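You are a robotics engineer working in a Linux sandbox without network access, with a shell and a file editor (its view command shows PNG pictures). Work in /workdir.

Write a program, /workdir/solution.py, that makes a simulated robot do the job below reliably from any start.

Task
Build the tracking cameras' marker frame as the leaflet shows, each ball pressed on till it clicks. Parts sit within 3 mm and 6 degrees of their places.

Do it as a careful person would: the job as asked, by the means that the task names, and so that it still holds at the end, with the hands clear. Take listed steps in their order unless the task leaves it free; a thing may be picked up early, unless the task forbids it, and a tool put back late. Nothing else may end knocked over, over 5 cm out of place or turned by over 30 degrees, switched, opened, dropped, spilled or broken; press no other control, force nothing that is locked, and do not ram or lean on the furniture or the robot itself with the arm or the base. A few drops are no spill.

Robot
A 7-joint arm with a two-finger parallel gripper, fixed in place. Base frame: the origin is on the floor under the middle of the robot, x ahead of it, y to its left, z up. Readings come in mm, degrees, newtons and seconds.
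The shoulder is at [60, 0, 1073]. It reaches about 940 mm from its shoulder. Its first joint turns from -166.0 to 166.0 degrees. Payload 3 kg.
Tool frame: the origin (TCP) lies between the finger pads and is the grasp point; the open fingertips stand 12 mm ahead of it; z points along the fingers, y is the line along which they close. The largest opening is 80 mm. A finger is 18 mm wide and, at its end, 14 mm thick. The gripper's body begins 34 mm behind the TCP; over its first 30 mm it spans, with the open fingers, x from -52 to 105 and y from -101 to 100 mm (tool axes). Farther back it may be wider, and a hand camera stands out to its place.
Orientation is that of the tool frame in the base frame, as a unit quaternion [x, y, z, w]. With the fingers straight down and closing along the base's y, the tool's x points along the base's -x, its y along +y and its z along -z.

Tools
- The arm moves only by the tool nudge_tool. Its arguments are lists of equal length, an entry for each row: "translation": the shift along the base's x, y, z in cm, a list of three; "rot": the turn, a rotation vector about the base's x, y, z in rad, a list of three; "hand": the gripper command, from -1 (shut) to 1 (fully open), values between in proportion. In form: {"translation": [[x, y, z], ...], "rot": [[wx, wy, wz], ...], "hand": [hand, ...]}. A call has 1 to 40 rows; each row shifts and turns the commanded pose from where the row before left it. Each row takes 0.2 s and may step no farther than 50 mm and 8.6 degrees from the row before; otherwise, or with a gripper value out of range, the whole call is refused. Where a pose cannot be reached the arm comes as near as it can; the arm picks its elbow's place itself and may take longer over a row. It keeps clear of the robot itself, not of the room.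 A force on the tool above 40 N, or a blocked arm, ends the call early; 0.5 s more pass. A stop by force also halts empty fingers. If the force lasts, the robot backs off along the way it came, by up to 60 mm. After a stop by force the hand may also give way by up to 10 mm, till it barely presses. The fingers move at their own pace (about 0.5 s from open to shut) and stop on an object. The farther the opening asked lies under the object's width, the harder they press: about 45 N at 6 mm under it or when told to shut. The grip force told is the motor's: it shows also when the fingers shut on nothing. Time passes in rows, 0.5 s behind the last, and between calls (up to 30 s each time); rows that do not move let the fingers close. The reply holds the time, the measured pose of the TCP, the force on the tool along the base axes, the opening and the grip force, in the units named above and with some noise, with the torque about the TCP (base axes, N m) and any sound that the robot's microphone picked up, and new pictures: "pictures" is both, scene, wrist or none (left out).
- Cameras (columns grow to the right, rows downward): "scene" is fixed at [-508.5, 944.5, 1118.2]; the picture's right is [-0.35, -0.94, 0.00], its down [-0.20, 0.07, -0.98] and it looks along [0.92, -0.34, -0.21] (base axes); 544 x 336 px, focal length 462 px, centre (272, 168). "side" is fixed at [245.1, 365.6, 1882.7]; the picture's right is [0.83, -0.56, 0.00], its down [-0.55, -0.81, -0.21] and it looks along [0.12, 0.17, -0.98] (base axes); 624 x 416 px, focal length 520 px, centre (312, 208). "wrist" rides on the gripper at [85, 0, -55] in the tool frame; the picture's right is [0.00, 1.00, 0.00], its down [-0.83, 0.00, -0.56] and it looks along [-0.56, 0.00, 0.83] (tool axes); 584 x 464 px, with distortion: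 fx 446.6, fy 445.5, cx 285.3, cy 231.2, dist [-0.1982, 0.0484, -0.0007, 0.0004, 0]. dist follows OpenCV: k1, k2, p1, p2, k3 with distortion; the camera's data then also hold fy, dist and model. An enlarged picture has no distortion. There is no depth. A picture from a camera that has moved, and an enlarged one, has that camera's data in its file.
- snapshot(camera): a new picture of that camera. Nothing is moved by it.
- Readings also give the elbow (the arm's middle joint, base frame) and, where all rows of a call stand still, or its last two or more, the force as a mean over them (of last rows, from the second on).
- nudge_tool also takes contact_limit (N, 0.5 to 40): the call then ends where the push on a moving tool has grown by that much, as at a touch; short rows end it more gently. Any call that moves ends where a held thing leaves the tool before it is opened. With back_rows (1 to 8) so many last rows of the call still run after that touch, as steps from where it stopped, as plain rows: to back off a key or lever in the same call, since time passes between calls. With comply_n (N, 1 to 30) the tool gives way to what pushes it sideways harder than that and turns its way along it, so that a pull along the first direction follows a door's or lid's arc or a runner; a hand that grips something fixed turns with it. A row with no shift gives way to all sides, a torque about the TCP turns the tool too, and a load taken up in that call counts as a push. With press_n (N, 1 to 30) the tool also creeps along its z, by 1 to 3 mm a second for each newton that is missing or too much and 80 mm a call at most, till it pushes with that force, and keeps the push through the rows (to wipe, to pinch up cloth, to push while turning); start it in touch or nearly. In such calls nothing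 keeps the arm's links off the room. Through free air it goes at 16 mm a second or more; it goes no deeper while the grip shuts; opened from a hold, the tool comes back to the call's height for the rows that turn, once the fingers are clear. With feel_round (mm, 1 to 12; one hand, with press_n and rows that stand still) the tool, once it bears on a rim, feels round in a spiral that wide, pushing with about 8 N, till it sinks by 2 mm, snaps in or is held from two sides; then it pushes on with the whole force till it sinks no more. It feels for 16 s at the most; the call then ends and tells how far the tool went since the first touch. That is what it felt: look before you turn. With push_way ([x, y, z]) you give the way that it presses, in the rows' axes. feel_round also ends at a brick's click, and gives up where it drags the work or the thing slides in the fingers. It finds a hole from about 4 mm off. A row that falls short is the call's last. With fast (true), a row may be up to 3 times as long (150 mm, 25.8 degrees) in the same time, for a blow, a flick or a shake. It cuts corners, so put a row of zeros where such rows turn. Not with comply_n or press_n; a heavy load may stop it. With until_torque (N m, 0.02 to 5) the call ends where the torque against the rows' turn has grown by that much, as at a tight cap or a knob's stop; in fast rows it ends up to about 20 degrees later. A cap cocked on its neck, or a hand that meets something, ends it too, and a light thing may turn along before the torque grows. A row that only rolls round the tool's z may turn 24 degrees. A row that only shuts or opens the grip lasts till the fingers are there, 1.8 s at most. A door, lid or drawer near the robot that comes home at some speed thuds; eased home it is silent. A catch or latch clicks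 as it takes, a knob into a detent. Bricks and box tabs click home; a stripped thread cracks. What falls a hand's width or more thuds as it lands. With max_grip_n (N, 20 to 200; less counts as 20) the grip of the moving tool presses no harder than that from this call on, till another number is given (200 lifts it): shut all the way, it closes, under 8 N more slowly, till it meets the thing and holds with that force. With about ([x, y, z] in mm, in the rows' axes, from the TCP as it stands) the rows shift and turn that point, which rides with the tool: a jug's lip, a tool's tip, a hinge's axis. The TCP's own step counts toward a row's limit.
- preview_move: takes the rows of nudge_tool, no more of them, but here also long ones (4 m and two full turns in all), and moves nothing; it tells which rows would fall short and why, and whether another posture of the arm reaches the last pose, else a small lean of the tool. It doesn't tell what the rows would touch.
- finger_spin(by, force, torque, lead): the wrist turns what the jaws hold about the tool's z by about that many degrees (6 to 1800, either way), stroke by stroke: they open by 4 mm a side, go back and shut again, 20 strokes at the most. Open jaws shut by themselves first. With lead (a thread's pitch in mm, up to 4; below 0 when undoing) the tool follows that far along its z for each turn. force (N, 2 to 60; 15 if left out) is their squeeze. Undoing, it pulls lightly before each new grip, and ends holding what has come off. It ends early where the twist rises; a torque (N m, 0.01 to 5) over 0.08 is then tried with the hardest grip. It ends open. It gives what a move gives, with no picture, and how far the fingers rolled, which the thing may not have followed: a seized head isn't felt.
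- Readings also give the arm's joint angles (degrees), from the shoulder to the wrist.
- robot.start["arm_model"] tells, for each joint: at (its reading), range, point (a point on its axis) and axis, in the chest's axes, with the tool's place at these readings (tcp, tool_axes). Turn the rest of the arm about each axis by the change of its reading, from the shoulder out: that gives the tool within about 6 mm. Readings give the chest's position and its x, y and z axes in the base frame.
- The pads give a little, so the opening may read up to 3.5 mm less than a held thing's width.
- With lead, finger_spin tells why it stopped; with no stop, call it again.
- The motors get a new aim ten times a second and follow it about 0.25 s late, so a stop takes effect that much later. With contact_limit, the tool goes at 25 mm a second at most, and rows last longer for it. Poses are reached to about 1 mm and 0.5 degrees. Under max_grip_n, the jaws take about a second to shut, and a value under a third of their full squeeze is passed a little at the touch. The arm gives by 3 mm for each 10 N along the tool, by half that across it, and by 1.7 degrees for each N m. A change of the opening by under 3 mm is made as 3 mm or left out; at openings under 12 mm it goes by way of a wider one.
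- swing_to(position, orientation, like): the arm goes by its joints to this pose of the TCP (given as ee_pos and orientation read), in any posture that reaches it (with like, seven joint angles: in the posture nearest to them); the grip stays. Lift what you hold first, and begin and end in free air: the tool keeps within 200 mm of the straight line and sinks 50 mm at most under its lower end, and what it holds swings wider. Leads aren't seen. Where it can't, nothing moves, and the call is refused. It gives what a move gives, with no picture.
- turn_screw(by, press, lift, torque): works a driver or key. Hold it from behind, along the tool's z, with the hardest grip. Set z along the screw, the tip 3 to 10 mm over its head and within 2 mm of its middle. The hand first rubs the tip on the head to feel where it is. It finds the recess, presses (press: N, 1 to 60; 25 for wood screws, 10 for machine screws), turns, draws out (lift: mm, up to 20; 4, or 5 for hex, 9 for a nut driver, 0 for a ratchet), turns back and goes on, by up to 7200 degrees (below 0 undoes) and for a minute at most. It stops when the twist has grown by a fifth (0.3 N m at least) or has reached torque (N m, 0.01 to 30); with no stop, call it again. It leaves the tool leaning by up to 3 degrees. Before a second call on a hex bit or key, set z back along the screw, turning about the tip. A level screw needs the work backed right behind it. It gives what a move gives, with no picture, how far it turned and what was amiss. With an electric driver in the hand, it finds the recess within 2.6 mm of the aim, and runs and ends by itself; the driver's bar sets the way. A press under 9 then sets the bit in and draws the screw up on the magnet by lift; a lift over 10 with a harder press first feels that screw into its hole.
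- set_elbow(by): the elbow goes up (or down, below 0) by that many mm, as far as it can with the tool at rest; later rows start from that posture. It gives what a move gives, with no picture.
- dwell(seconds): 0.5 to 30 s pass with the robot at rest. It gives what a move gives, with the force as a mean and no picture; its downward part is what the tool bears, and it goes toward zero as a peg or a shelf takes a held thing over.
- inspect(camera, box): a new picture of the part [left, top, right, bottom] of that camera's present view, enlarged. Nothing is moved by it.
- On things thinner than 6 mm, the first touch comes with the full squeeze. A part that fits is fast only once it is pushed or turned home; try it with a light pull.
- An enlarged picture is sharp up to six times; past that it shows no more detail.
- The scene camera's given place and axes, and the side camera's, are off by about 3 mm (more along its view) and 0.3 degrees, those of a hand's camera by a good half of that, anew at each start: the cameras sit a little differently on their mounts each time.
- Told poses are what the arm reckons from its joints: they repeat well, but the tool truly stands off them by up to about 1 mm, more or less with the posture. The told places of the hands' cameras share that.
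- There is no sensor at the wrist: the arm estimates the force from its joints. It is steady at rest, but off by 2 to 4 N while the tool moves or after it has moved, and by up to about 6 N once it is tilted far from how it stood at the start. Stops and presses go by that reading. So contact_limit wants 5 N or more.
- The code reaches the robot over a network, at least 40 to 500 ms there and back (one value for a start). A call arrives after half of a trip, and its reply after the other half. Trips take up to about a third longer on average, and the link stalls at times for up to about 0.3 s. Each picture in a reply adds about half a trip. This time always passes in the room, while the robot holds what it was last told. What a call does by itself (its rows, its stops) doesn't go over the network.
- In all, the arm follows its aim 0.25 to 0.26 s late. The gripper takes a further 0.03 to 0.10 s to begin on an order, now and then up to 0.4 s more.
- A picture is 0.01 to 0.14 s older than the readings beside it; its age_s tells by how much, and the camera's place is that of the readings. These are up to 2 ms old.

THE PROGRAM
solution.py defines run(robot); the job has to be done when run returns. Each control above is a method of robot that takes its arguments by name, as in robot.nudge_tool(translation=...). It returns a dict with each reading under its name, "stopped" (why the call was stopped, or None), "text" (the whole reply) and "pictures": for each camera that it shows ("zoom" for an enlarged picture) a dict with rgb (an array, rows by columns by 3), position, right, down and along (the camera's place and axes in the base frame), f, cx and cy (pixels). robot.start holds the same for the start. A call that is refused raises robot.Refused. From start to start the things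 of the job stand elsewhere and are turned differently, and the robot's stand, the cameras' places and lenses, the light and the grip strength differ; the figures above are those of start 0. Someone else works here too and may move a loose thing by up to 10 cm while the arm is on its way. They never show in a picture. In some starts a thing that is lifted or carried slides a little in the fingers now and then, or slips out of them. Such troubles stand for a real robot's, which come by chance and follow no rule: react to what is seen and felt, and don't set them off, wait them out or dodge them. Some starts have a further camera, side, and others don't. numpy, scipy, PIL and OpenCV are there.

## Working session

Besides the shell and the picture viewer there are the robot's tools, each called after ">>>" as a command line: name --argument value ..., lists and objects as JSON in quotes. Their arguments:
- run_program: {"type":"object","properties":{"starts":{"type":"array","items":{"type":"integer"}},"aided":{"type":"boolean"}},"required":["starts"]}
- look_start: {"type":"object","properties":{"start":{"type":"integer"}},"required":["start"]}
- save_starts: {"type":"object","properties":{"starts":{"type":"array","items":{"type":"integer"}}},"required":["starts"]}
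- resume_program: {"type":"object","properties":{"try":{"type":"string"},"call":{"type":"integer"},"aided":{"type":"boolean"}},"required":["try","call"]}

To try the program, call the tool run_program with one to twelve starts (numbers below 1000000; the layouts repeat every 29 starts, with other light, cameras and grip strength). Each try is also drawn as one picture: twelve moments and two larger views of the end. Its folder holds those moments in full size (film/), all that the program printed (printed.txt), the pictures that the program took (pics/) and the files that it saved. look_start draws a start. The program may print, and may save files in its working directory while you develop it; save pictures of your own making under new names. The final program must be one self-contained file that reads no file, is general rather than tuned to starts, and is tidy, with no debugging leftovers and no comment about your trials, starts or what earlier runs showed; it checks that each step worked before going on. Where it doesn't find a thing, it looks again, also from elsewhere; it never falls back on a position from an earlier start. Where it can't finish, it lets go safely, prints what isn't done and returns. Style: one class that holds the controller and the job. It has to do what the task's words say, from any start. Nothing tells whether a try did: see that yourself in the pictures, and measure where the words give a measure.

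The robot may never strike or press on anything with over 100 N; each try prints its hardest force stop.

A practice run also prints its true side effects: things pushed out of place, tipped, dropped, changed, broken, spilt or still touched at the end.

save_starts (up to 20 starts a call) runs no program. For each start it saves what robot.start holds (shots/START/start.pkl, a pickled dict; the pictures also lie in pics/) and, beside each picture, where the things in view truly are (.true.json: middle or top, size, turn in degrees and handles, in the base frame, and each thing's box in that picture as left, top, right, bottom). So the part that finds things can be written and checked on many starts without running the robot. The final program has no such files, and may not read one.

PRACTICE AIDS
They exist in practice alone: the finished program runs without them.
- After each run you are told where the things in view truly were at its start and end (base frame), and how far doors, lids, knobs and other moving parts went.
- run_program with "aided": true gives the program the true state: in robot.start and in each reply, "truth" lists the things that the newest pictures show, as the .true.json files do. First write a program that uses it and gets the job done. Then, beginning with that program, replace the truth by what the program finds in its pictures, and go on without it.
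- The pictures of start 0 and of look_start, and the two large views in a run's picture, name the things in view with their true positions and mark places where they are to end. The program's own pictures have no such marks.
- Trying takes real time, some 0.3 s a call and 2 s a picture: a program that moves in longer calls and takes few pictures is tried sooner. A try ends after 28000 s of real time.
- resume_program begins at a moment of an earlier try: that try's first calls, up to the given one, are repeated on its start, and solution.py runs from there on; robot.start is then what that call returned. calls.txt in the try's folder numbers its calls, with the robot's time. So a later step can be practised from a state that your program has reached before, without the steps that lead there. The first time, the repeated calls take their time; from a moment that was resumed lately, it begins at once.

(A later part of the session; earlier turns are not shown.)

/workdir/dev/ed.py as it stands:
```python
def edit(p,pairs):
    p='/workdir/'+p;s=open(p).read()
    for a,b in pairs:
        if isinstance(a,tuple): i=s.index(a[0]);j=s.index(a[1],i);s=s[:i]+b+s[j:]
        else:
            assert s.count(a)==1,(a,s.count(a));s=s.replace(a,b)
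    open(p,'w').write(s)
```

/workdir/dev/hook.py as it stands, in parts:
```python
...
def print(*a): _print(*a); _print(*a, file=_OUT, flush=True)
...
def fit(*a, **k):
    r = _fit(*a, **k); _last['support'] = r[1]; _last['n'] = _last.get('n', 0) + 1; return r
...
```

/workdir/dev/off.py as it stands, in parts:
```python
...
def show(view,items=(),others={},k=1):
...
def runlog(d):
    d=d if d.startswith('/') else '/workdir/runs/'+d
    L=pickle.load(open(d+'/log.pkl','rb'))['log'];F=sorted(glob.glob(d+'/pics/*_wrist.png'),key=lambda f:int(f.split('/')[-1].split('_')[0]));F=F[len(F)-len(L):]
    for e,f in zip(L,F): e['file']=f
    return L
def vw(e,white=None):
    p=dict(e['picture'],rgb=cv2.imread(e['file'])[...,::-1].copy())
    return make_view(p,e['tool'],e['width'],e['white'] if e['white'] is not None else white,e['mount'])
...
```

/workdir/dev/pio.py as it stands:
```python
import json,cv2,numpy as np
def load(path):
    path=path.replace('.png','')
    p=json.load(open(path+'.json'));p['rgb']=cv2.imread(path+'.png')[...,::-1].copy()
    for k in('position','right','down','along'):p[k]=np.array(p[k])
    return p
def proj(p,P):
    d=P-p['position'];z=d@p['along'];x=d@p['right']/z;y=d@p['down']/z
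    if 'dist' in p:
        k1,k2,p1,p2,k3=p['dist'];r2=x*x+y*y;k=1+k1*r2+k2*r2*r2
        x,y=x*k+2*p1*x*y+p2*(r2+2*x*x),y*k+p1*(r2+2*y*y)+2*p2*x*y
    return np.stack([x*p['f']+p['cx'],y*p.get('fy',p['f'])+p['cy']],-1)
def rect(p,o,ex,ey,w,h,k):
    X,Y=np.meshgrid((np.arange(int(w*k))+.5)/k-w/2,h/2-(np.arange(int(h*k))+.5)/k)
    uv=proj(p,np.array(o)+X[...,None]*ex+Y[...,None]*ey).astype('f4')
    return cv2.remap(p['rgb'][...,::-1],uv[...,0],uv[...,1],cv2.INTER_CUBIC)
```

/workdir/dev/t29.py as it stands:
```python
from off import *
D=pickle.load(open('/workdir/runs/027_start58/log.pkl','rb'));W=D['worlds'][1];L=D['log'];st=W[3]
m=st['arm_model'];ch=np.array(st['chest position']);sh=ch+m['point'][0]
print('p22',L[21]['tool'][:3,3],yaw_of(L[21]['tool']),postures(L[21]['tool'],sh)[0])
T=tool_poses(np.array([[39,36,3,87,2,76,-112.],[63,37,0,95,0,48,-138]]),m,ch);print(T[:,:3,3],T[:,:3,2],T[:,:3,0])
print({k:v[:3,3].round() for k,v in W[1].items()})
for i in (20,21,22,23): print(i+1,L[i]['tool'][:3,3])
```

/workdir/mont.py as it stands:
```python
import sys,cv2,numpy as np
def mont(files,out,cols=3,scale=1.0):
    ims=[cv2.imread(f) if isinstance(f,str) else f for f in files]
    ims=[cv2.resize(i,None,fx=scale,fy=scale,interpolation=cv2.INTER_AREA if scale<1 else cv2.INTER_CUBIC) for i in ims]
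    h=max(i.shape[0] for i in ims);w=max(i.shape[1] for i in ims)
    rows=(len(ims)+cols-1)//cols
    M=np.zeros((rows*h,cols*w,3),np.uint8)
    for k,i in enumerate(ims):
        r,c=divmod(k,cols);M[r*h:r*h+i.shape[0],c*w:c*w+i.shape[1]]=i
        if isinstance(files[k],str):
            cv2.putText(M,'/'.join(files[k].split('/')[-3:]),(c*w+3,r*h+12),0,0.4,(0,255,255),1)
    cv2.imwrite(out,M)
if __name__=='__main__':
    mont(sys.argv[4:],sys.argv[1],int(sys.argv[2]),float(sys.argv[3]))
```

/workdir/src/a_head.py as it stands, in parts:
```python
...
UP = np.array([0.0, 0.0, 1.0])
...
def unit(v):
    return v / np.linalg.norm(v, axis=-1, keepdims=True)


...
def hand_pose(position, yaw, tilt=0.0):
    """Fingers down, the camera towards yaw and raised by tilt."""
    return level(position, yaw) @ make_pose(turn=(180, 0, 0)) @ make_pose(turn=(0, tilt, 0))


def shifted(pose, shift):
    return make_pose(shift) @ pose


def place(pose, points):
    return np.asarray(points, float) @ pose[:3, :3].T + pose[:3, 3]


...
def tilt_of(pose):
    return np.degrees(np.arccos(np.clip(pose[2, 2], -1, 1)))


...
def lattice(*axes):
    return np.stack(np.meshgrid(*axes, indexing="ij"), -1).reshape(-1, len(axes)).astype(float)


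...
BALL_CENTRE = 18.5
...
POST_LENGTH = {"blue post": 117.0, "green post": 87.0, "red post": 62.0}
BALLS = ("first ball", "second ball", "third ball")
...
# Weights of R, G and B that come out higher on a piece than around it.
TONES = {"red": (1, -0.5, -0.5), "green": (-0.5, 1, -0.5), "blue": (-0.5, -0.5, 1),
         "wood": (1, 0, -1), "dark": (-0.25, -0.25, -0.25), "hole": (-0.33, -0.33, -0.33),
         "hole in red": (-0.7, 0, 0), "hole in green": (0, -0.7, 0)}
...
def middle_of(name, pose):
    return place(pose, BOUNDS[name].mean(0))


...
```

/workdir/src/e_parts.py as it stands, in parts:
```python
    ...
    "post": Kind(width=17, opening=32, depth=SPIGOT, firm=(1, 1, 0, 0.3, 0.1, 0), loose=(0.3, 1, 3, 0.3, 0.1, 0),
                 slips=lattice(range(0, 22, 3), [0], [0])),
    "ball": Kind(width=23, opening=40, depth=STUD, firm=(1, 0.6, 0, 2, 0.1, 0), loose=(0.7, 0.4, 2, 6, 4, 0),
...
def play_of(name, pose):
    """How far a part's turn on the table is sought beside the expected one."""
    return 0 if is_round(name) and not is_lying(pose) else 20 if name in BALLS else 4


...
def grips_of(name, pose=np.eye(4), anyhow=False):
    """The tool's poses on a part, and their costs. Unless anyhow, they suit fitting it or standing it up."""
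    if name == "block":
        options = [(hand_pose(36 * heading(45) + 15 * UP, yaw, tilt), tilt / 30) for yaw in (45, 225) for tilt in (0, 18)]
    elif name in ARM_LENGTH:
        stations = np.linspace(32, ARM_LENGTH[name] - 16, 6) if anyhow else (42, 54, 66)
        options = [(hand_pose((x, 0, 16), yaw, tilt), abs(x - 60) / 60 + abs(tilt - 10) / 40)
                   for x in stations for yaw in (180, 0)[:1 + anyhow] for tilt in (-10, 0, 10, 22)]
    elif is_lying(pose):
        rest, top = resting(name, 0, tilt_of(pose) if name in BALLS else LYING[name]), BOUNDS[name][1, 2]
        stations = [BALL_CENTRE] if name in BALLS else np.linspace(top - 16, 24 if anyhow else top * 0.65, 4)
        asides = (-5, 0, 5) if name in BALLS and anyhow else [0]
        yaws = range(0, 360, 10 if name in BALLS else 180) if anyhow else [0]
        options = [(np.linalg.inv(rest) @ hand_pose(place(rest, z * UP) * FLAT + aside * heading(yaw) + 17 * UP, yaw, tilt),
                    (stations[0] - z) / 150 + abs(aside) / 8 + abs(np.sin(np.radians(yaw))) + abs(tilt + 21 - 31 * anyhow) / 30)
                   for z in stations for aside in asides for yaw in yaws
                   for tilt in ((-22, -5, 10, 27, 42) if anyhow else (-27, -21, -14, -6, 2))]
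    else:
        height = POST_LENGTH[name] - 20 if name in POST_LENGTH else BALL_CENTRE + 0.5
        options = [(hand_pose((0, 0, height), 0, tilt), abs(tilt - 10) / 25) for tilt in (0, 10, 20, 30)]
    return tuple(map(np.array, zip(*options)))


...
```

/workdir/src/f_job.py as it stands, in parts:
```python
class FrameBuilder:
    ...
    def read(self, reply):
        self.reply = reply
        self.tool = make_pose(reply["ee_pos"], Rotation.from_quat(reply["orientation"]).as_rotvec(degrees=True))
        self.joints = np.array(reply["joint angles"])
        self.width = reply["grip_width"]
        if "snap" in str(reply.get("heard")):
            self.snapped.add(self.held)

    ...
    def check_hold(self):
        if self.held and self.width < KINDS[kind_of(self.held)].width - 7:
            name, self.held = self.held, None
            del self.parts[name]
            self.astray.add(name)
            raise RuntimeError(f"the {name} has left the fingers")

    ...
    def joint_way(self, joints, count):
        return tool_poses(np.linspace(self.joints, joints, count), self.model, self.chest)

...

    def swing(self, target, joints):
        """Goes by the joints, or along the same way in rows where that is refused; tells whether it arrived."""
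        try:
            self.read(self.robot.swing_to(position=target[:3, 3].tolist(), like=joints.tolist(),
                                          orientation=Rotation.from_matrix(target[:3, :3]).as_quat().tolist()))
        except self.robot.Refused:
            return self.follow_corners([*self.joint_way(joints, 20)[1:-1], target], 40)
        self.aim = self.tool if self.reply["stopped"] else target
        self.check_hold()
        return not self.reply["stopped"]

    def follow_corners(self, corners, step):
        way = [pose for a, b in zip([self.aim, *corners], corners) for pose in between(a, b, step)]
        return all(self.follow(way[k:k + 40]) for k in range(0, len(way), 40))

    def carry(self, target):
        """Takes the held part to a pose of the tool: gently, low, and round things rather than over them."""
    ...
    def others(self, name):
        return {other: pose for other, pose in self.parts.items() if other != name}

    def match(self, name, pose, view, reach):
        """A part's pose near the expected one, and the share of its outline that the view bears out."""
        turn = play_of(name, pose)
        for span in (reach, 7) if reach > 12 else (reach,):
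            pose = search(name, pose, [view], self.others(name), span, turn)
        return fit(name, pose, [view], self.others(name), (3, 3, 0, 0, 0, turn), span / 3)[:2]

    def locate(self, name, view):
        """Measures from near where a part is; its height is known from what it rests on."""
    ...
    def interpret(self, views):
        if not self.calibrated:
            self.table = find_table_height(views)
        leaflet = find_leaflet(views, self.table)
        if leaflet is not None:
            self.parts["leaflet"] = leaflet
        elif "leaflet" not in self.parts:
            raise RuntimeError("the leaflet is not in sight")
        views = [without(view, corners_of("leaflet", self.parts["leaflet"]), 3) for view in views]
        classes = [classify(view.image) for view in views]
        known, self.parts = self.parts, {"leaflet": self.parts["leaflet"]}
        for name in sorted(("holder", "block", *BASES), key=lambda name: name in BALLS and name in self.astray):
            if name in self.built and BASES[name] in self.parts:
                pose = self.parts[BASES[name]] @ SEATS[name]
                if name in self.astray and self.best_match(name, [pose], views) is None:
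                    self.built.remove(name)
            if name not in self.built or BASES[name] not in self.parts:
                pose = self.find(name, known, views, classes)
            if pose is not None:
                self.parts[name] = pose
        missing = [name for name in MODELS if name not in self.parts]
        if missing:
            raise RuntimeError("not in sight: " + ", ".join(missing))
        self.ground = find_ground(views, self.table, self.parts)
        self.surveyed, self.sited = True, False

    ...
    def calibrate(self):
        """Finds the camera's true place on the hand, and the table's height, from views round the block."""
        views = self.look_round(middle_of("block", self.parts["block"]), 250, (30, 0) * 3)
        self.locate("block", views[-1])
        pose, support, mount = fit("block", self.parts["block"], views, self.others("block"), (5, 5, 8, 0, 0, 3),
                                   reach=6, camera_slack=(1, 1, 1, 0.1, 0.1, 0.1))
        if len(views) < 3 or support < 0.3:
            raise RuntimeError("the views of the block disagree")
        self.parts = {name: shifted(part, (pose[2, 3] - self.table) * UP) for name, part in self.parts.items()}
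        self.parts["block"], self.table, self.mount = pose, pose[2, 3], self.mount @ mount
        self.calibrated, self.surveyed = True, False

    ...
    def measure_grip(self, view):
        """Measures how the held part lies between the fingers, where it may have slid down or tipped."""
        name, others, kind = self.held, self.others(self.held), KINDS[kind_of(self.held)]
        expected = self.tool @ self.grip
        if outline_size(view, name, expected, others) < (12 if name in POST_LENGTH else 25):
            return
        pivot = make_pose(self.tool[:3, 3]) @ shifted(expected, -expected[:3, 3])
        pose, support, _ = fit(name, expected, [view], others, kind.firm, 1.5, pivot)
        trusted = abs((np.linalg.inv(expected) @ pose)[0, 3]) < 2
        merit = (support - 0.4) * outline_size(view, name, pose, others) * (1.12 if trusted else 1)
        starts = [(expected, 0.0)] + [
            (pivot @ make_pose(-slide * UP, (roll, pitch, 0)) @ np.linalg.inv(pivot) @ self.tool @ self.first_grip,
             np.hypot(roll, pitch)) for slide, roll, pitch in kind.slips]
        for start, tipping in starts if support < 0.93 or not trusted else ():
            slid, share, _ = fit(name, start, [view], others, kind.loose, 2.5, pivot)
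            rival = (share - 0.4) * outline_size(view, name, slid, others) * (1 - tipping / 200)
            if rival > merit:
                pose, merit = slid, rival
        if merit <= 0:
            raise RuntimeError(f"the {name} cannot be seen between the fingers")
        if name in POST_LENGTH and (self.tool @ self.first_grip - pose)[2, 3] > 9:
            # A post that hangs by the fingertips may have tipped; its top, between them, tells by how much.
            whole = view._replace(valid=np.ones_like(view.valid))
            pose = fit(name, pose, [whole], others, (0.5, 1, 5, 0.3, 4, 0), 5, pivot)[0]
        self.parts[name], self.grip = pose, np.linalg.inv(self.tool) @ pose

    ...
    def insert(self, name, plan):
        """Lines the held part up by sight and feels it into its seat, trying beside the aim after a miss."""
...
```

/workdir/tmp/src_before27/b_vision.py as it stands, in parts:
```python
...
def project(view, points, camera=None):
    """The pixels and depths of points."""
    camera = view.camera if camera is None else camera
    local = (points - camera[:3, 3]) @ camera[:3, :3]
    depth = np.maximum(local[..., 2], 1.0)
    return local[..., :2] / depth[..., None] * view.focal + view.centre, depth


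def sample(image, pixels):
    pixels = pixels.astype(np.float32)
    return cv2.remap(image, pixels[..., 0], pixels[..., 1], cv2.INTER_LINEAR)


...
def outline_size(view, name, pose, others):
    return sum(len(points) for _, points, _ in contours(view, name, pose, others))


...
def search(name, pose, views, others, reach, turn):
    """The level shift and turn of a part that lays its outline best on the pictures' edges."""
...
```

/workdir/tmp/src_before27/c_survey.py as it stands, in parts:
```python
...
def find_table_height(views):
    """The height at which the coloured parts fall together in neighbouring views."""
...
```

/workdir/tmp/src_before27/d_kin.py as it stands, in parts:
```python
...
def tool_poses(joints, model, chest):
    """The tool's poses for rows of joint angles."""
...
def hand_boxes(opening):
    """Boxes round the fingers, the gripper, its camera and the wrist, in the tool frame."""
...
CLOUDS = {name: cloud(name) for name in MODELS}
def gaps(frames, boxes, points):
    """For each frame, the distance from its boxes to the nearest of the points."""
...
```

View /workdir/runs/027_start58/film.png

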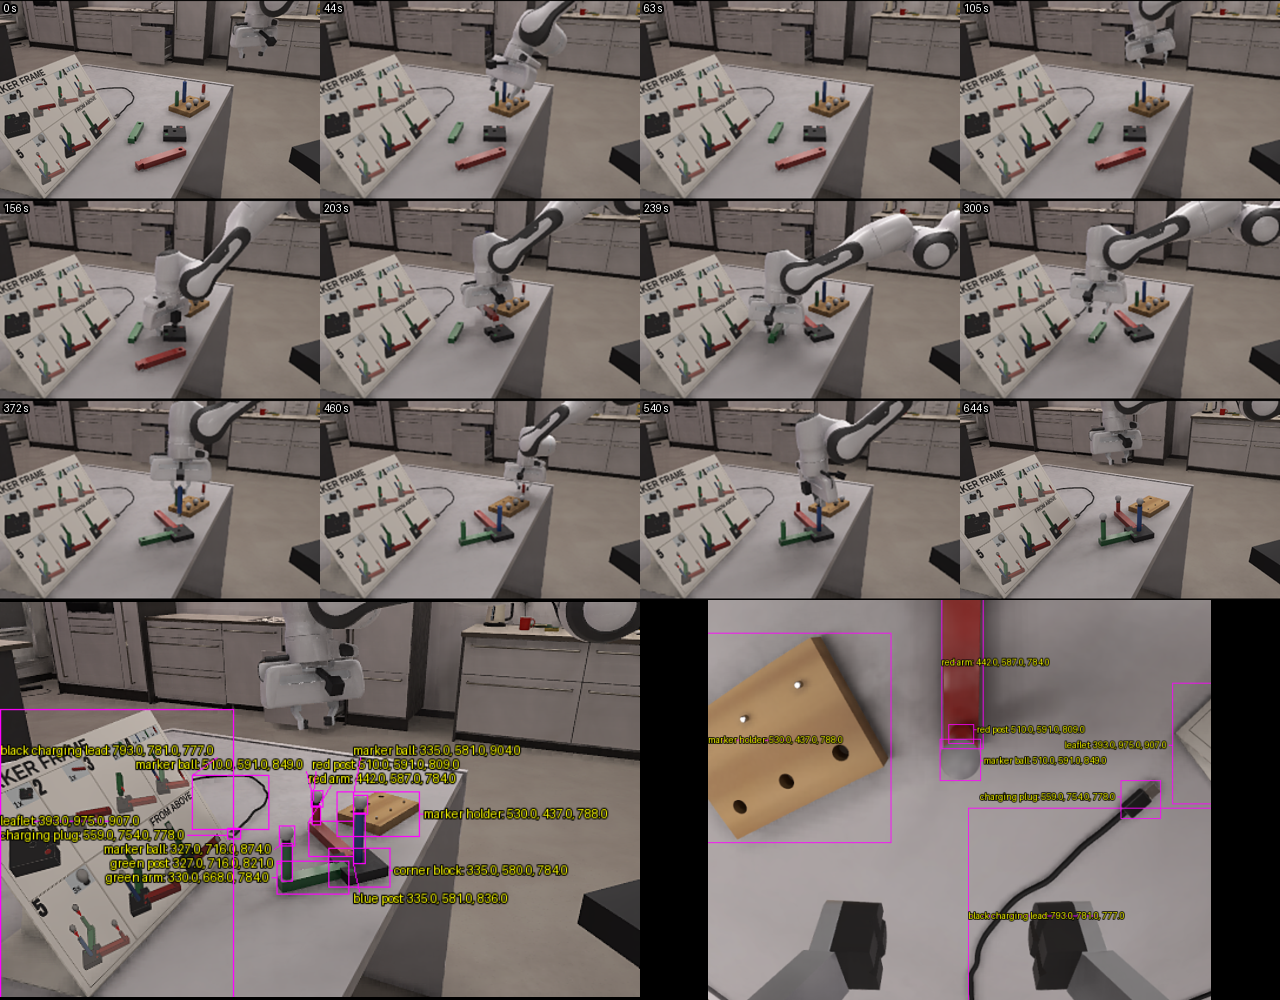

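```bash
cd /workdir/dev; cat >> t29.py <<'E'
q0=np.array([-45,21.63,0,52.26,0.13,124.12,0.02]);q1=np.array([63,37,0,95,0,48,-138.])
ts=np.linspace(0,1,41);Q=q0+ts[:,None]*(q1-q0);T=tool_poses(Q,m,ch)
a,b=T[0,:3,3],T[-1,:3,3];u=unit(b-a)
g=gaps(T,hand_boxes(62),place(W[1]['blue post'],CLOUDS['blue post']))
for t,q,P,gg in list(zip(ts,Q,T,g))[16:]:
    d=P[:3,3]-a;print(f'{t:.2f}',q.round(),P[:3,3].round(),'off line',np.linalg.norm(d-(d@u)*u).round(),'gap',gg.round())
E
python t29.py | tail -25
```

```text
0.40 [ -2.  28.   0.  69.   0.  94. -55.] [ 719.  -20. 1129.] off line 294.0 gap inf
0.43 [  1.  28.   0.  70.   0.  92. -59.] [ 723.   11. 1117.] off line 301.0 gap inf
0.45 [  4.  29.   0.  71.   0.  90. -62.] [ 726.   42. 1106.] off line 306.0 gap inf
0.48 [  6.  29.   0.  73.   0.  88. -66.] [ 727.   74. 1095.] off line 310.0 gap inf
0.50 [  9.  29.   0.  74.   0.  86. -69.] [ 726.  106. 1084.] off line 311.0 gap inf
0.53 [ 12.  30.   0.  75.   0.  84. -72.] [ 723.  137. 1073.] off line 311.0 gap inf
0.55 [ 14.  30.   0.  76.   0.  82. -76.] [ 718.  169. 1062.] off line 309.0 gap inf
0.58 [ 17.  30.   0.  77.   0.  80. -79.] [ 712.  201. 1051.] off line 306.0 gap 300.0
0.60 [ 20.  31.   0.  78.   0.  78. -83.] [ 704.  232. 1040.] off line 300.0 gap 271.0
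0.62 [ 22.  31.   0.  79.   0.  77. -86.] [ 694.  263. 1029.] off line 293.0 gap 242.0
0.65 [ 25.  32.   0.  80.   0.  75. -90.] [ 682.  293. 1018.] off line 284.0 gap 213.0
0.68 [ 28.  32.   0.  81.   0.  73. -93.] [ 669.  323. 1008.] off line 273.0 gap 182.0
0.70 [ 31.  32.   0.  82.   0.  71. -97.] [654. 352. 997.] off line 261.0 gap 152.0
0.73 [  33.   33.    0.   83.    0.   69. -100.] [638. 380. 986.] off line 247.0 gap 121.0
0.75 [  36.   33.    0.   84.    0.   67. -103.] [620. 407. 975.] off line 231.0 gap 91.0
0.78 [  39.   34.    0.   85.    0.   65. -107.] [600. 433. 965.] off line 214.0 gap 67.0
0.80 [  41.   34.    0.   86.    0.   63. -110.] [580. 458. 954.] off line 195.0 gap 47.0
0.83 [  44.   34.    0.   88.    0.   61. -114.] [557. 482. 944.] off line 175.0 gap 35.0
0.85 [  47.   35.    0.   89.    0.   59. -117.] [534. 505. 933.] off line 154.0 gap 29.0
0.88 [  50.   35.    0.   90.    0.   58. -121.] [509. 526. 923.] off line 131.0 gap 44.0
0.90 [  52.   35.    0.   91.    0.   56. -124.] [483. 546. 913.] off line 107.0 gap 66.0
0.93 [  55.   36.    0.   92.    0.   54. -128.] [456. 564. 903.] off line 82.0 gap 72.0
0.95 [  58.   36.    0.   93.    0.   52. -131.] [429. 581. 893.] off line 55.0 gap 87.0
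0.98 [  60.   37.    0.   94.    0.   50. -135.] [400. 596. 883.] off line 28.0 gap 108.0
1.00 [  63.   37.    0.   95.    0.   48. -138.] [371. 610. 873.] off line 0.0 gap 133.0
```

```bash
cd /workdir; cat > /tmp/e3.py <<'E'
import sys; sys.path.insert(0,'dev')
from ed import edit
edit('src/f_job.py',[
(("    def swing(self, target, joints):","    def follow_corners("),'''    def swing(self, target, joints):
        """Goes by the joints, in legs so short that they keep to the checked way; tells whether it arrived."""
        rows = np.linspace(self.joints, joints, int(np.abs(joints - self.joints)[:6].max() / 45) + 2)[1:]
        return all(map(self.swing_leg, [*tool_poses(rows, self.model, self.chest)[:-1], target], rows))

    def swing_leg(self, target, joints):
        try:
            self.read(self.robot.swing_to(position=target[:3, 3].tolist(), like=joints.tolist(),
                                          orientation=Rotation.from_matrix(target[:3, :3]).as_quat().tolist()))
        except self.robot.Refused:
            return self.follow_corners([*self.joint_way(joints, 10)[1:-1], target], 40)
        self.aim = self.tool if self.reply["stopped"] else target
        self.check_hold()
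        return not self.reply["stopped"]

'''),
("""            self.table = find_table_height(views)
""","""            self.table, self.parts = find_table_height(views), {}
"""),
(("""        self.locate("block", views[-1])""","""        self.parts = {name: shifted(part"""),'''        if len(views) < 3:
            raise RuntimeError("the block cannot be looked at")
        starts = [self.match("block", shifted(self.parts["block"], rise * UP), views[-1], 18)[0] for rise in (-9, 0, 9)]
        pose, support, mount = max((fit("block", start, views, self.others("block"), (5, 5, 8, 0, 0, 3), reach=6,
                                        camera_slack=(1, 1, 1, 0.1, 0.1, 0.1)) for start in starts),
                                   key=lambda found: found[1])
        if support < 0.45:
            raise RuntimeError("the views of the block disagree")
'''),
])
E
python /tmp/e3.py; grep -h CALIB runs/02*/trace.txt | awk '{print $7}' | sort | head -4 | tr '\n' ' '; echo; sed -n 10,20p runs/027_start62/trace.txt | cut -c1-200; sed -n 4p runs/027_start62/trace.txt | cut -c1-200;  grep -n -B6 -A2 "green post is not" runs/027_start63/trace.txt | cut -c1-200; grep -n "SURVEY" runs/027_start6[38]/trace.txt | cut -c1-220
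```

```text
0.91 0.92 0.92 0.92 
[109 p25]    loc block 1 d [ 1.19 -1.55  0.  ] 3.83 sup 0.95 z 0.00
[109 p25] PARK ('green arm',) () cost inf cpu 1.0 grip [32.  0. 16.] tilt -10 [191.43 824.39] 2 -> [391.43 464.39] 2
[109 p25] DRAG green arm
[109 p25] TAKE ('green arm',) () cost 0.8 cpu 0.0 grip [63.16  0.19 33.6 ] tilt 35 [191.43 824.39] 2 -> [214.53 747.8 ] 2
[116 p26]    loc green arm 1 d [-0.07 -1.16  0.  ] 1.25 sup 0.69 z 0.00
[128 p26]    sink 12.0/12.0 lag 0.2 F [-2.2, -1.0, -0.6] drift [-0.2 -0.2]
Setback: the fingers did not meet the green arm.
[146 p34] SURVEY cpu 3.9 table 775.4 ll331,985,0 hh592,371,0 bb371,648,0 ra104,766,0 ga244,707,0 bp616,389,6 gp583,433,6 rp522,525,0 fb534,397,22 sb601,309,22 tb567,353,22
[146 p34] SITE () () cost 5.9 cpu 17.9 grip [25.46 25.46 15.  ] tilt 0 [370.71 648.19] -179 -> [410.71 608.19] 166
[146 p34] TAKE ('block',) () cost 5.9 cpu 0.0 grip [25.46 25.46 15.  ] tilt 0 [370.71 648.19] -179 -> [410.71 608.19] 166
[173 p35]    loc block 1 d [1.63 0.03 0.  ] 0.03 sup 0.94 z 0.00
[64 p22] SURVEY cpu 3.2 table 775.4 ll365,1013,0 hh592,371,0 bb352,666,0 ra103,768,0 ga191,824,0 bp616,390,6 gp580,434,6 rp522,525,0 fb534,397,22 sb601,310,22 tb567,354,22
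56-[309 p43]    sink 6.3/6.0 lag -0.7 F [0.4, -0.3, 0.4] drift [-0.2 -0.1] from [0.   0.13 0.37] [ 0.2   0.16 -0.27]
57-[316 p43]    sink 12.4/15.1 lag 2.9 F [-1.2, -1.4, 7.1] drift [0.3 0.4]
58-[316 p43]    home True over -0.3 [-1.2, -1.4, 7.1] None
59-[321 p44]    loc blue post 1 d [0.25 0.07 0.  ] 0.00 sup 0.98 z 4.00
60-[321 p44] TAKE ('green post',) () cost 0.0 cpu 0.0 grip [ 0.  0. 67.] tilt 10 [495.41 415.83] -148 -> [290.35 638.73] -142
61-[324 p45]    loc green post 1 d [2.05 0.52 0.  ] 0.00 sup 0.84 z 6.00
62:Setback: the green post is not where it was.
63-[349 p54] SURVEY cpu 16.0 table 775.4 ll363,846,0 hh515,355,0 bb342,513,0 gp496,415,6 rp672,240,0 fb496,333,22 sb535,297,22 tb458,373,22
64-[377 p57] EXAM green post [494.86 415.01 824.86] yaw -43 tilt 0 cpu 7 TRUE ((0, 0, 0),)
runs/027_start63/trace.txt:1:[16 p8] SURVEY cpu 23.7 table 766.2 ll365,846,0 hh524,356,0 bb364,539,0 ra250,814,0 ga264,591,0 bp544,378,6 gp500,418,6 rp676,241,0 fb499,336,22 sb542,296,22 tb462,371,22
runs/027_start63/trace.txt:4:[84 p22] SURVEY cpu 11.3 table 775.4 ll363,841,0 hh517,355,0 bb360,535,0 ra248,808,0 ga258,585,0 bp537,376,6 gp495,416,6 rp671,237,0 fb497,333,22 sb535,296,22 tb458,373,22
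runs/027_start63/trace.txt:63:[349 p54] SURVEY cpu 16.0 table 775.4 ll363,846,0 hh515,355,0 bb342,513,0 gp496,415,6 rp672,240,0 fb496,333,22 sb535,297,22 tb458,373,22
runs/027_start68/trace.txt:1:[15 p8] SURVEY cpu 25.5 table 768.2 ll742,417,0 hh556,-202,-0 bb570,36,0 ra649,487,-0 ga547,237,0 bp584,-206,6 gp592,-155,6 rp831,-71,0 fb525,-199,22 sb532,-144,22 tb517,-254,22
runs/027_start68/trace.txt:4:[80 p22] SURVEY cpu 13.2 table 774.4 ll744,417,0 hh553,-202,-0 bb569,37,0 ra648,485,-0 ga546,237,0 bp585,-208,6 gp591,-153,6 rp827,-68,0 fb524,-197,22 sb532,-143,22 tb517,-256,22
```

```bash
cd /workdir/dev; cat > t30.py <<'E'
from off import *
L=runlog(sys.argv[1]);name=sys.argv[2];ims=[]
for i in map(int,sys.argv[3:]):
    e=L[i-1];v=vw(e);oth={k:p for k,p in e['parts'].items() if k!=name};P=e['parts'][name]
    for reach in (3,10):
        t=play_of(name,P);Q=search(name,P,[v],oth,reach,t);Q,s,_=fit(name,Q,[v],oth,(3,3,0,0,0,t),reach/3);print(i,reach,(Q-P)[:3,3],round(s,2),outline_size(v,name,Q,oth))
        ims.append(show(v,[(name,Q)],oth))
mont(ims,'/workdir/tmp/a.png',2,1)
E
python t30.py 027_start63 "green post" 45 46
```

```text
45 3 [-1.45 -1.54  0.  ] 0.84 81
45 10 [-1.45 -1.54  0.  ] 0.84 81
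46 3 [0.8  0.72 0.  ] 0.33 85
46 10 [0.8  0.72 0.  ] 0.33 85
```

View /workdir/tmp/a.png

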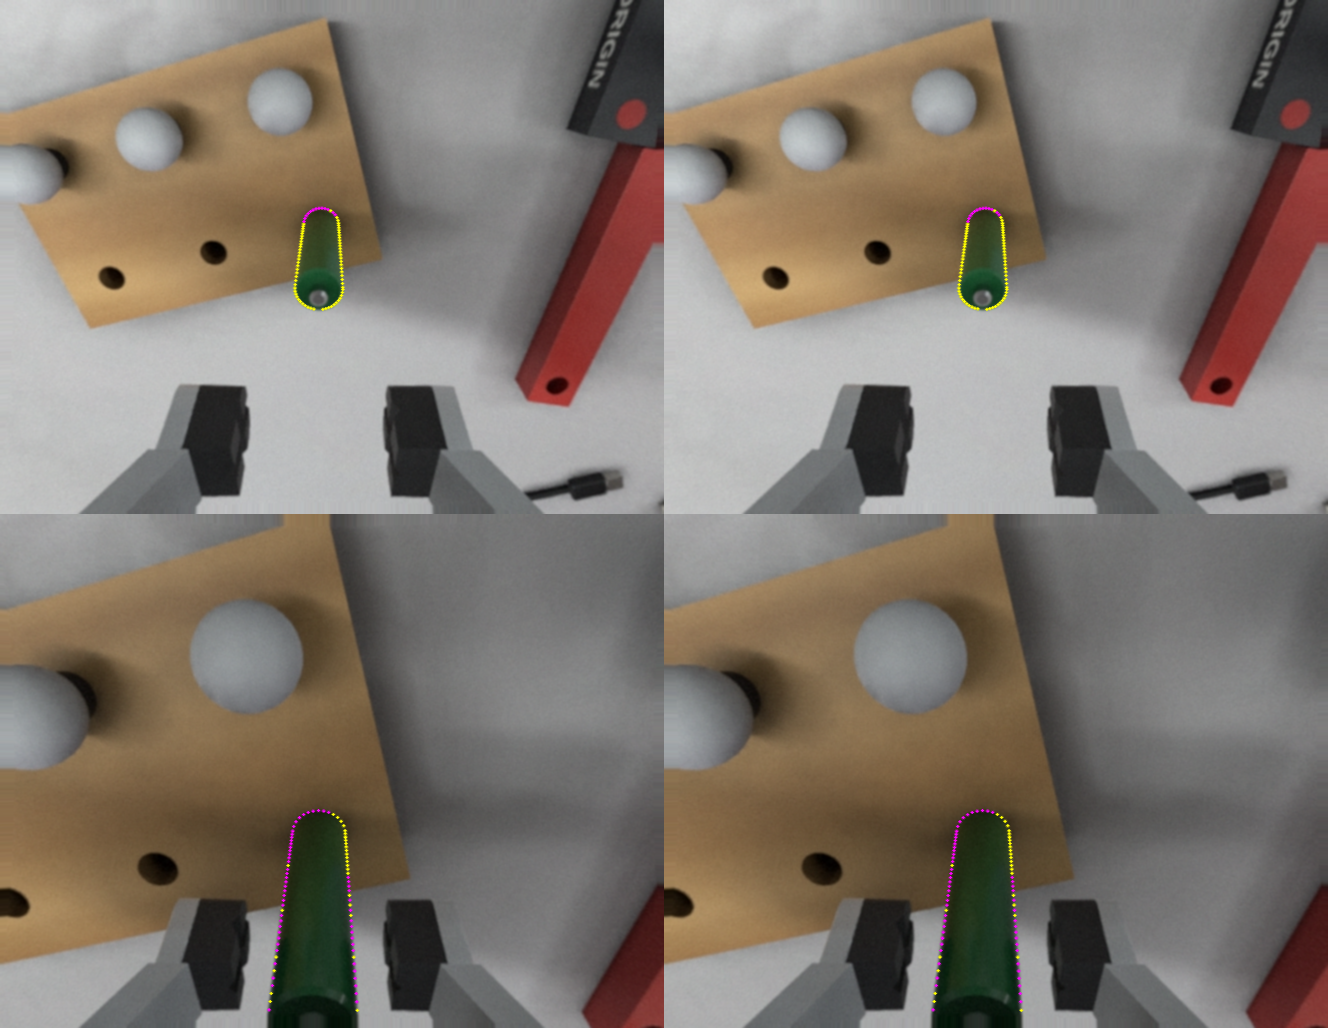

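```bash
cd /workdir/dev; cat > t31.py <<'E'
from off import *
import os,collections
res=collections.defaultdict(list);T0=dict(TONES)
for d in sorted(glob.glob('/workdir/runs/02[467]_*')):
    if not os.path.exists(d+'/log.pkl'): continue
    L=runlog(d);seen={}
    for i,e in enumerate(L):
        for n in e['notes']:
            if n[0]=='locate' and n[1].split()[0] in ('red','green','blue') and seen.setdefault((n[1],e['held'] is None),0)<(2 if e['held'] is None else 1) and tilt_of(n[2])<1:
                seen[n[1],e['held'] is None]+=1;name=n[1];v=vw(e);oth={k:p for k,p in e['parts'].items() if k!=name}
                row=[]
                for lum in (0,.05,.1,.15):
                    for c in ('red','green','blue'): TONES[c]=tuple(np.array(T0[c])-lum)
                    t=play_of(name,n[2]);Q=search(name,n[2],[v],oth,3,t);Q,s,_=fit(name,Q,[v],oth,(3,3,0,0,0,t),1)
                    if lum==0: Q0=Q
                    row+=[(s,np.linalg.norm(middle_of(name,Q)-middle_of(name,Q0)))]
                res[name].append(row)
for k,A in res.items():
    A=np.array(A);print(k,len(A),'sup min',A[:,:,0].min(0),'p10',np.percentile(A[:,:,0],10,axis=0),'mean',A[:,:,0].mean(0),'shift p50/max',np.median(A[:,:,1],axis=0),A[:,:,1].max(0))
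E
timeout 560 python t31.py
```

```text
green arm 53 sup min [0.6  0.57 0.57 0.57] p10 [0.79 0.84 0.8  0.77] mean [0.88 0.91 0.9  0.88] shift p50/max [0.   0.05 0.07 0.09] [0.   0.89 1.16 1.15]
red arm 53 sup min [0.31 0.32 0.32 0.33] p10 [0.92 0.92 0.92 0.91] mean [0.96 0.95 0.95 0.95] shift p50/max [0.   0.01 0.02 0.02] [0.   1.14 1.14 1.13]
green post 53 sup min [0.55 0.85 0.78 0.76] p10 [0.67 0.9  0.87 0.88] mean [0.87 0.97 0.96 0.94] shift p50/max [0.   0.05 0.06 0.07] [0.   0.2  0.32 0.66]
blue post 53 sup min [0.9  0.87 0.84 0.79] p10 [0.95 0.95 0.91 0.87] mean [0.98 0.98 0.97 0.95] shift p50/max [0.   0.03 0.06 0.1 ] [0.   0.07 1.5  2.12]
red post 50 sup min [0.71 0.72 0.74 0.8 ] p10 [0.91 0.97 0.97 0.97] mean [0.97 0.99 0.99 0.99] shift p50/max [0.   0.02 0.03 0.03] [0.   0.07 0.1  0.12]
```

```bash
cd /workdir; python - <<'E'
import sys; sys.path.insert(0,'dev')
from ed import edit
edit('src/a_head.py',[('"red": (1, -0.5, -0.5), "green": (-0.5, 1, -0.5), "blue": (-0.5, -0.5, 1),','"red": (0.95, -0.55, -0.55), "green": (-0.55, 0.95, -0.55), "blue": (-0.55, -0.55, 0.95),')])
import glob,re,os
for f in sorted(glob.glob('runs/*/trace.txt')+[p for p in glob.glob('runs/*/printed.txt') if not os.path.exists(p.replace('printed','trace'))]):
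    out=[];forced=False
    for l in open(f):
        if 'FORCED' in l: forced=True
        m=re.search(r"grip ([a-z ]+) d \[\s*(\S+)\s+(\S+)\s+([-\d.]+)\s*\]",l)
        if m and float(m[4])<-2.5: out.append(f"{m[1]} {m[4]}")
        m=re.search(r"DROP ([a-z ]+) at",l)
        if m:
            if not forced: out.append('DROP '+m[1])
            forced=False
    if out: print(f.split('/')[1],out)
E
```

```text
017_start20 ['DROP first ball']
020_start2 ['DROP red arm']
021_start1 ['DROP green arm', 'DROP green arm']
021_start10 ['DROP green post']
021_start20 ['DROP red post']
021_start5 ['DROP block', 'DROP green arm']
023_start0 ['green arm -4.1']
023_start6 ['DROP red arm', 'DROP red arm']
024_start44 ['DROP third ball']
026_start36 ['red arm -2.61']
026_start47 ['red arm -6.27', 'red post -15.58', 'DROP first ball']
026_start54 ['DROP green arm', 'DROP blue post', 'DROP blue post']
027_start58 ['DROP green arm', 'green arm -15.28']
027_start60 ['green post -5.86']
027_start61 ['DROP green post']
027_start62 ['green post -18.71']
027_start63 ['blue post -11.18']
```

```bash
cd /workdir/dev; cat > t32.py <<'E'
from off import *
import os,re
def lightness(v,name,P):
    px=project(v,middle_of(name,P)+3*UP+lattice((-4,0,4),(-4,0,4),[0]))[0][None]
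    c=sample(v.image,px)[0].mean(0);return c
for d in sorted(glob.glob('/workdir/runs/02[67]_*')):
    D=pickle.load(open(d+'/log.pkl','rb'));L=runlog(d)
    idx=[int(m[1]) for m in re.finditer(r"p(\d+)\] SURVEY",open(d+'/trace.txt').read())]
    for k,(i,W) in enumerate(zip(idx,D['worlds'])):
        if k>1 and not d.endswith('61') or k>6 or k in (1,2,3) and d.endswith('61'): continue
        white=L[i]['white'];V=[vw(e,white) for e in L[i-8:i]];out=[]
        for name in BALLS:
            P=W[1][name];oth={a:b for a,b in W[1].items() if a!=name}
            sz=[outline_size(v,name,P,oth) for v in V];v=V[np.argmax(sz)]
            s=fit(name,search(name,P,[v],oth,9,0),[v],oth,(3,3,0,0,0,0),3)[1]
            c=lightness(v,name,P);out.append(f'{s:.2f} {c.min()/c.max():.2f} {c.mean():.2f}')
        print(d[-7:],k,' | '.join(out))
E
timeout 560 python t32.py
```

```text
start36 0 0.79 0.97 1.02 | 0.79 0.97 0.97 | 0.76 0.97 1.03
start36 1 0.71 0.97 1.01 | 0.71 0.97 0.99 | 0.73 0.97 1.00
start46 0 0.66 0.97 1.01 | 0.66 0.96 0.96 | 0.62 0.96 0.99
start46 1 0.67 0.97 1.02 | 0.65 0.97 0.97 | 0.56 0.96 1.02
start47 0 0.75 0.97 1.02 | 0.69 0.97 0.98 | 0.65 0.98 0.93
start47 1 0.71 0.97 1.06 | 0.71 0.97 0.98 | 0.55 0.98 0.91
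start51 0 0.82 0.97 0.97 | 0.78 0.97 1.02 | 0.80 0.97 0.96
start51 1 0.82 0.96 0.91 | 0.74 0.97 1.12 | 0.79 0.97 0.90
start53 0 0.58 0.98 0.98 | 0.56 0.98 0.99 | 0.53 0.98 1.01
start53 1 0.69 0.97 0.99 | 0.58 0.98 1.01 | 0.52 0.97 1.06
start54 0 0.82 0.96 1.15 | 0.81 0.96 1.14 | 0.68 0.96 1.00
start54 1 0.75 0.96 1.07 | 0.81 0.95 1.07 | 0.62 0.96 1.13
start58 0 0.77 0.97 0.99 | 0.77 0.97 1.07 | 0.69 0.97 1.07
start58 1 0.66 0.98 0.84 | 0.72 0.97 1.05 | 0.73 0.97 1.05
start59 0 0.88 0.96 0.86 | 0.82 0.96 0.87 | 0.60 0.96 1.03
start59 1 0.68 0.96 1.05 | 0.82 0.96 1.08 | 0.83 0.96 1.08
start60 0 0.72 0.96 1.06 | 0.69 0.97 0.96 | 0.56 0.97 0.96
start60 1 0.68 0.97 0.90 | 0.56 0.96 1.02 | 0.53 0.97 1.04
start61 0 0.83 0.97 1.05 | 0.67 0.96 1.05 | 0.67 0.97 1.11
start61 4 0.83 0.97 1.02 | 0.53 0.97 1.00 | 0.60 0.97 1.14
start61 5 0.67 0.96 1.05 | 0.62 0.96 1.00 | 0.48 0.59 0.74
start61 6 0.71 0.96 1.10 | 0.34 0.96 1.08 | 0.59 0.60 0.82
start62 0 0.76 0.97 1.03 | 0.68 0.97 1.05 | 0.65 0.97 1.05
start62 1 0.79 0.97 1.02 | 0.70 0.97 1.05 | 0.57 0.97 1.06
start63 0 0.64 0.98 1.00 | 0.56 0.97 0.99 | 0.76 0.96 0.92
start63 1 0.63 0.97 0.82 | 0.47 0.97 0.96 | 0.54 0.98 0.84
start67 0 0.87 0.97 1.04 | 0.82 0.98 1.03 | 0.73 0.97 0.98
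start67 1 0.82 0.97 0.97 | 0.81 0.97 0.96 | 0.80 0.98 1.01
start68 0 0.69 0.97 0.95 | 0.69 0.97 0.96 | 0.55 0.97 1.09
start68 1 0.69 0.97 0.91 | 0.65 0.96 0.92 | 0.54 0.97 1.06
```

```bash
cd /workdir; cat > /tmp/e4.py <<'E'
import sys; sys.path.insert(0,'dev')
from ed import edit
edit('src/e_parts.py',[
("""        height = POST_LENGTH[name] - 20 if name in POST_LENGTH else BALL_CENTRE + 0.5
        options = [(hand_pose((0, 0, height), 0, tilt), abs(tilt - 10) / 25) for tilt in (0, 10, 20, 30)]
""","""        heights = POST_LENGTH[name] - np.array([28, 20]) if name in POST_LENGTH else [BALL_CENTRE]
        options = [(hand_pose((0, 0, z), 0, tilt), (z - heights[0]) / 8 + abs(tilt - 10) / 25)
                   for z in heights for tilt in (0, 10, 20, 30)]
"""),
("slips=lattice(range(0, 22, 3), [0], [0])","slips=lattice(range(0, 31, 3), [0], [0])")])
edit('src/f_job.py',[("if name in POST_LENGTH and (self.tool @ self.first_grip - pose)[2, 3] > 9:","if name in POST_LENGTH and (self.tool - pose)[2, 3] > POST_LENGTH[name] - 11:")])
E
python /tmp/e4.py; ./build.sh; cd dev; (timeout 500 python mock.py 0 1 2 3 4 5 6 7 8 9 10 > /tmp/m1.txt 2>&1 &) ; timeout 500 python mock.py 11 12 13 14 15 16 17 18 19 20 > /tmp/m2.txt 2>&1; sleep 20; cut -c1-260 /tmp/m1.txt /tmp/m2.txt | tail -50
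```

```text
1786 solution.py
1 59s top176 block:4.9/t0 redarm:0.4/t10 greena:0.7/t10 bluepo:0.1/t10 greenp:0.0/t10 redpos:0.4/t10 firstb:0.6/t10 second:0.6/t10 thirdb:0.8/t10 The frame is built. 
2 64s top176 block:5.7/t0 redarm:0.1/t10 greena:1.6/t22 bluepo:0.1/t10 greenp:0.0/t10 redpos:0.5/t10 firstb:0.6/t10 second:0.6/t10 thirdb:0.8/t10 The frame is built. 
3 59s top176 block:6.6/t0 redarm:1.3/t22 greena:0.7/t10 bluepo:0.1/t10 greenp:0.0/t10 redpos:0.4/t10 firstb:0.6/t10 second:0.6/t10 thirdb:0.8/t10 The frame is built. 
12 61s top176 block:6.2/t0 redarm:0.4/t10 greena:0.6/t0 bluepo:0.1/t10 greenp:0.0/t10 redpos:0.9/t10 firstb:0.7/t10 second:0.6/t10 thirdb:0.8/t10 The frame is built. 
13 64s top176 block:6.1/t0 redarm:1.1/t22 greena:0.9/t10 bluepo:0.1/t10 greenp:0.0/t10 redpos:0.5/t10 firstb:0.6/t10 second:0.6/t10 thirdb:0.8/t10 The frame is built. 
```

```bash
cd /workdir/dev; cat mock.py; cat /tmp/m1.txt | tail -5 | cut -c1-300; pgrep -a python
```

```text
from off import *
import traceback
WS=pickle.load(open('/workdir/tmp/worlds.pkl','rb'))
right_way_round=lambda v,n,p:p
FrameBuilder.approach.__globals__["right_way_round"]=right_way_round
class Robot:
    class Refused(Exception): pass
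class Mock(FrameBuilder):
    def __init__(s,n,seed=None):
        r=Robot();r.start=pickle.load(open(f'/workdir/shots/{n}/start.pkl','rb'));super().__init__(r)
        table,parts,g=WS[n][:3];s.table=774.;s.ground=Chart(*g);s.log=[];s.world0=None
        s.parts={k:shifted(p,(774-table)*UP) for k,p in parts.items()}
        if BALLS[0] not in s.parts:
            H=s.parts['holder']
            if place(np.linalg.inv(H),s.parts['blue post'][:3,3])[1]<0: H=H@level((0,0,0),180)
            for b,x in zip(BALLS,(-55,0,55)): s.parts[b]=H@make_pose((x,-30,22))
        s.calibrated=s.surveyed=True;s.world0=dict(s.parts);s.top=0
    def survey(s): s.log.append('S');s.surveyed=True;s.sited=False;s.set_opening(80.)
    def follow(s,way,**k):
        for p in way:
            sw=np.arange(-70,71,2.);q,sp=joint_angles(p[None],s.shoulder,sw)
            ok=(sp[0]>0)&(q[0]>JOINT_LOW-[60,5,12,22,12,40,10]).all(1)&(q[0]<JOINT_HIGH+[60,5,12,8,12,12,10]).all(1)
            d=np.where(ok,np.abs(q[0]-s.joints).sum(1),np.inf)
            if d.min()>200: s.log.append('SHORT');s.aim=s.tool;return False
            s.joints=q[0][d.argmin()];s.tool=s.aim=p
        return True
    def swing(s,t,j): s.tool=s.aim=t;s.joints=j;s.top=max(s.top,(t@s.grip)[2,3]-774 if s.held else 0);return True
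    def set_opening(s,o): s.opening=o;s.width=o or s.w
    def approach(s,n,p,o): s.w=KINDS[kind_of(n)].width*(o>0);s.log.append(f'{n[:7].replace(" ","")}:{p.cost:.1f}/t{np.degrees(np.arcsin(p.grip[2,0])):.0f}');return super().approach(n,p,o)
    def look(s):
        if s.held: s.parts[s.held]=s.tool@s.grip
    def locate(s,*a): pass

    def examine(s,n): s.astray.discard(n)
    def measure_grip(s,v): pass
    def trim(s,g): s.steer(g)
    def sink(s,d,give,step=0): s.rise(-d);return d
    def press_home(s,goal): s.rise(-s.height_over(goal));return True
    def set_down(s,spot): s.log.append('PARK'+'lie'*bool(is_lying(spot))+'top'*bool(spot[2,3]>790 and not is_lying(spot)));n=s.held;super().set_down(spot);s.parts[n]=spot
    def drag(s,n,p): s.log.append('DRAG');super().drag(n,p)
    fall=None
    def insert(s,n,p):
        if n==s.fall:
            s.fall=None;s.held=None;s.astray.add(n);cl=clouds_of(s.parts,n)
            for _ in range(200):
                t=s.rng.random();c=p.way[0][:3,3]*t+p.way[-1][:3,3]*(1-t)+s.rng.normal(size=3)*50
                P=level((*c[:2],774),s.rng.random()*360)@resting(n,0,LYING[n])
                if lookup(s.ground,corners_of(n,P)).min()>0 and min(gaps(P[None],BOUNDS[n][None],c)[0] for c in cl.values())>0: break
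            s.parts[n]=P;s.log=[f'gap{min(gaps(P[None],BOUNDS[n][None],c)[0] for c in cl.values()):.0f}'];s.world0[n]=P;s.left_to_do=lambda:[n]*(n not in s.built);raise RuntimeError('fell '+n)
        super().insert(n,p)
    def back_off(s): s.held=None;s.rise(60)
def draw(m,n):
    c=m.world0['block'][:2,3];k=0.42;px=lambda P:np.round(((P[:,:2]-c)*[k,-k]+190)).astype('i4')
    X,Y=np.meshgrid(np.arange(380),np.arange(380));im=np.where((lookup(m.ground,np.dstack([(X-190)/k+c[0],(190-Y)/k+c[1]]))>0)[...,None],235,150).repeat(3,2).astype('u1')
    col=lambda n:{'red':(0,0,220),'green':(0,160,0),'blue':(220,0,0),'holder':(60,150,210),'block':(50,50,50)}.get(n.split()[0],(120,120,120))
    for W,fill in((m.world0,0),(m.parts,1)):
        for nm,p in W.items():
            h=cv2.convexHull(px(corners_of(nm,p)))
            cv2.fillConvexPoly(im,h,col(nm)) if fill and nm in('block',*BASES) else cv2.polylines(im,[h],True,col(nm),1)
    cv2.circle(im,tuple(map(int,px(m.shoulder[None])[0])),int(800*k),(0,200,200),1);cv2.putText(im,str(n),(5,20),0,0.7,(255,0,255),2);return im
def one(n):
    k,n=divmod(n,100);m=Mock(n);t=time.time();m.rng=np.random.default_rng(k*100+n)
    if k: m.fall=list(BASES)[2+(k+n)%6]
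    import io,contextlib;o=io.StringIO()
    with contextlib.redirect_stdout(o):
        try: m.build()
        except Exception: print(traceback.format_exc())
    print(n,f'{time.time()-t:.0f}s top{m.top:.0f}',' '.join(m.log),o.getvalue().replace('\n',' '),flush=True);return draw(m,n)
if __name__=='__main__':
    from multiprocessing import Pool
    with Pool(2) as P: ims=P.map(one,[int(a) for a in sys.argv[1:]] or sorted(WS),1)
    mont(ims,'/workdir/tmp/a.png',5,0.8)
1 59s top176 block:4.9/t0 redarm:0.4/t10 greena:0.7/t10 bluepo:0.1/t10 greenp:0.0/t10 redpos:0.4/t10 firstb:0.6/t10 second:0.6/t10 thirdb:0.8/t10 The frame is built. 
2 64s top176 block:5.7/t0 redarm:0.1/t10 greena:1.6/t22 bluepo:0.1/t10 greenp:0.0/t10 redpos:0.5/t10 firstb:0.6/t10 second:0.6/t10 thirdb:0.8/t10 The frame is built. 
3 59s top176 block:6.6/t0 redarm:1.3/t22 greena:0.7/t10 bluepo:0.1/t10 greenp:0.0/t10 redpos:0.4/t10 firstb:0.6/t10 second:0.6/t10 thirdb:0.8/t10 The frame is built. 
```

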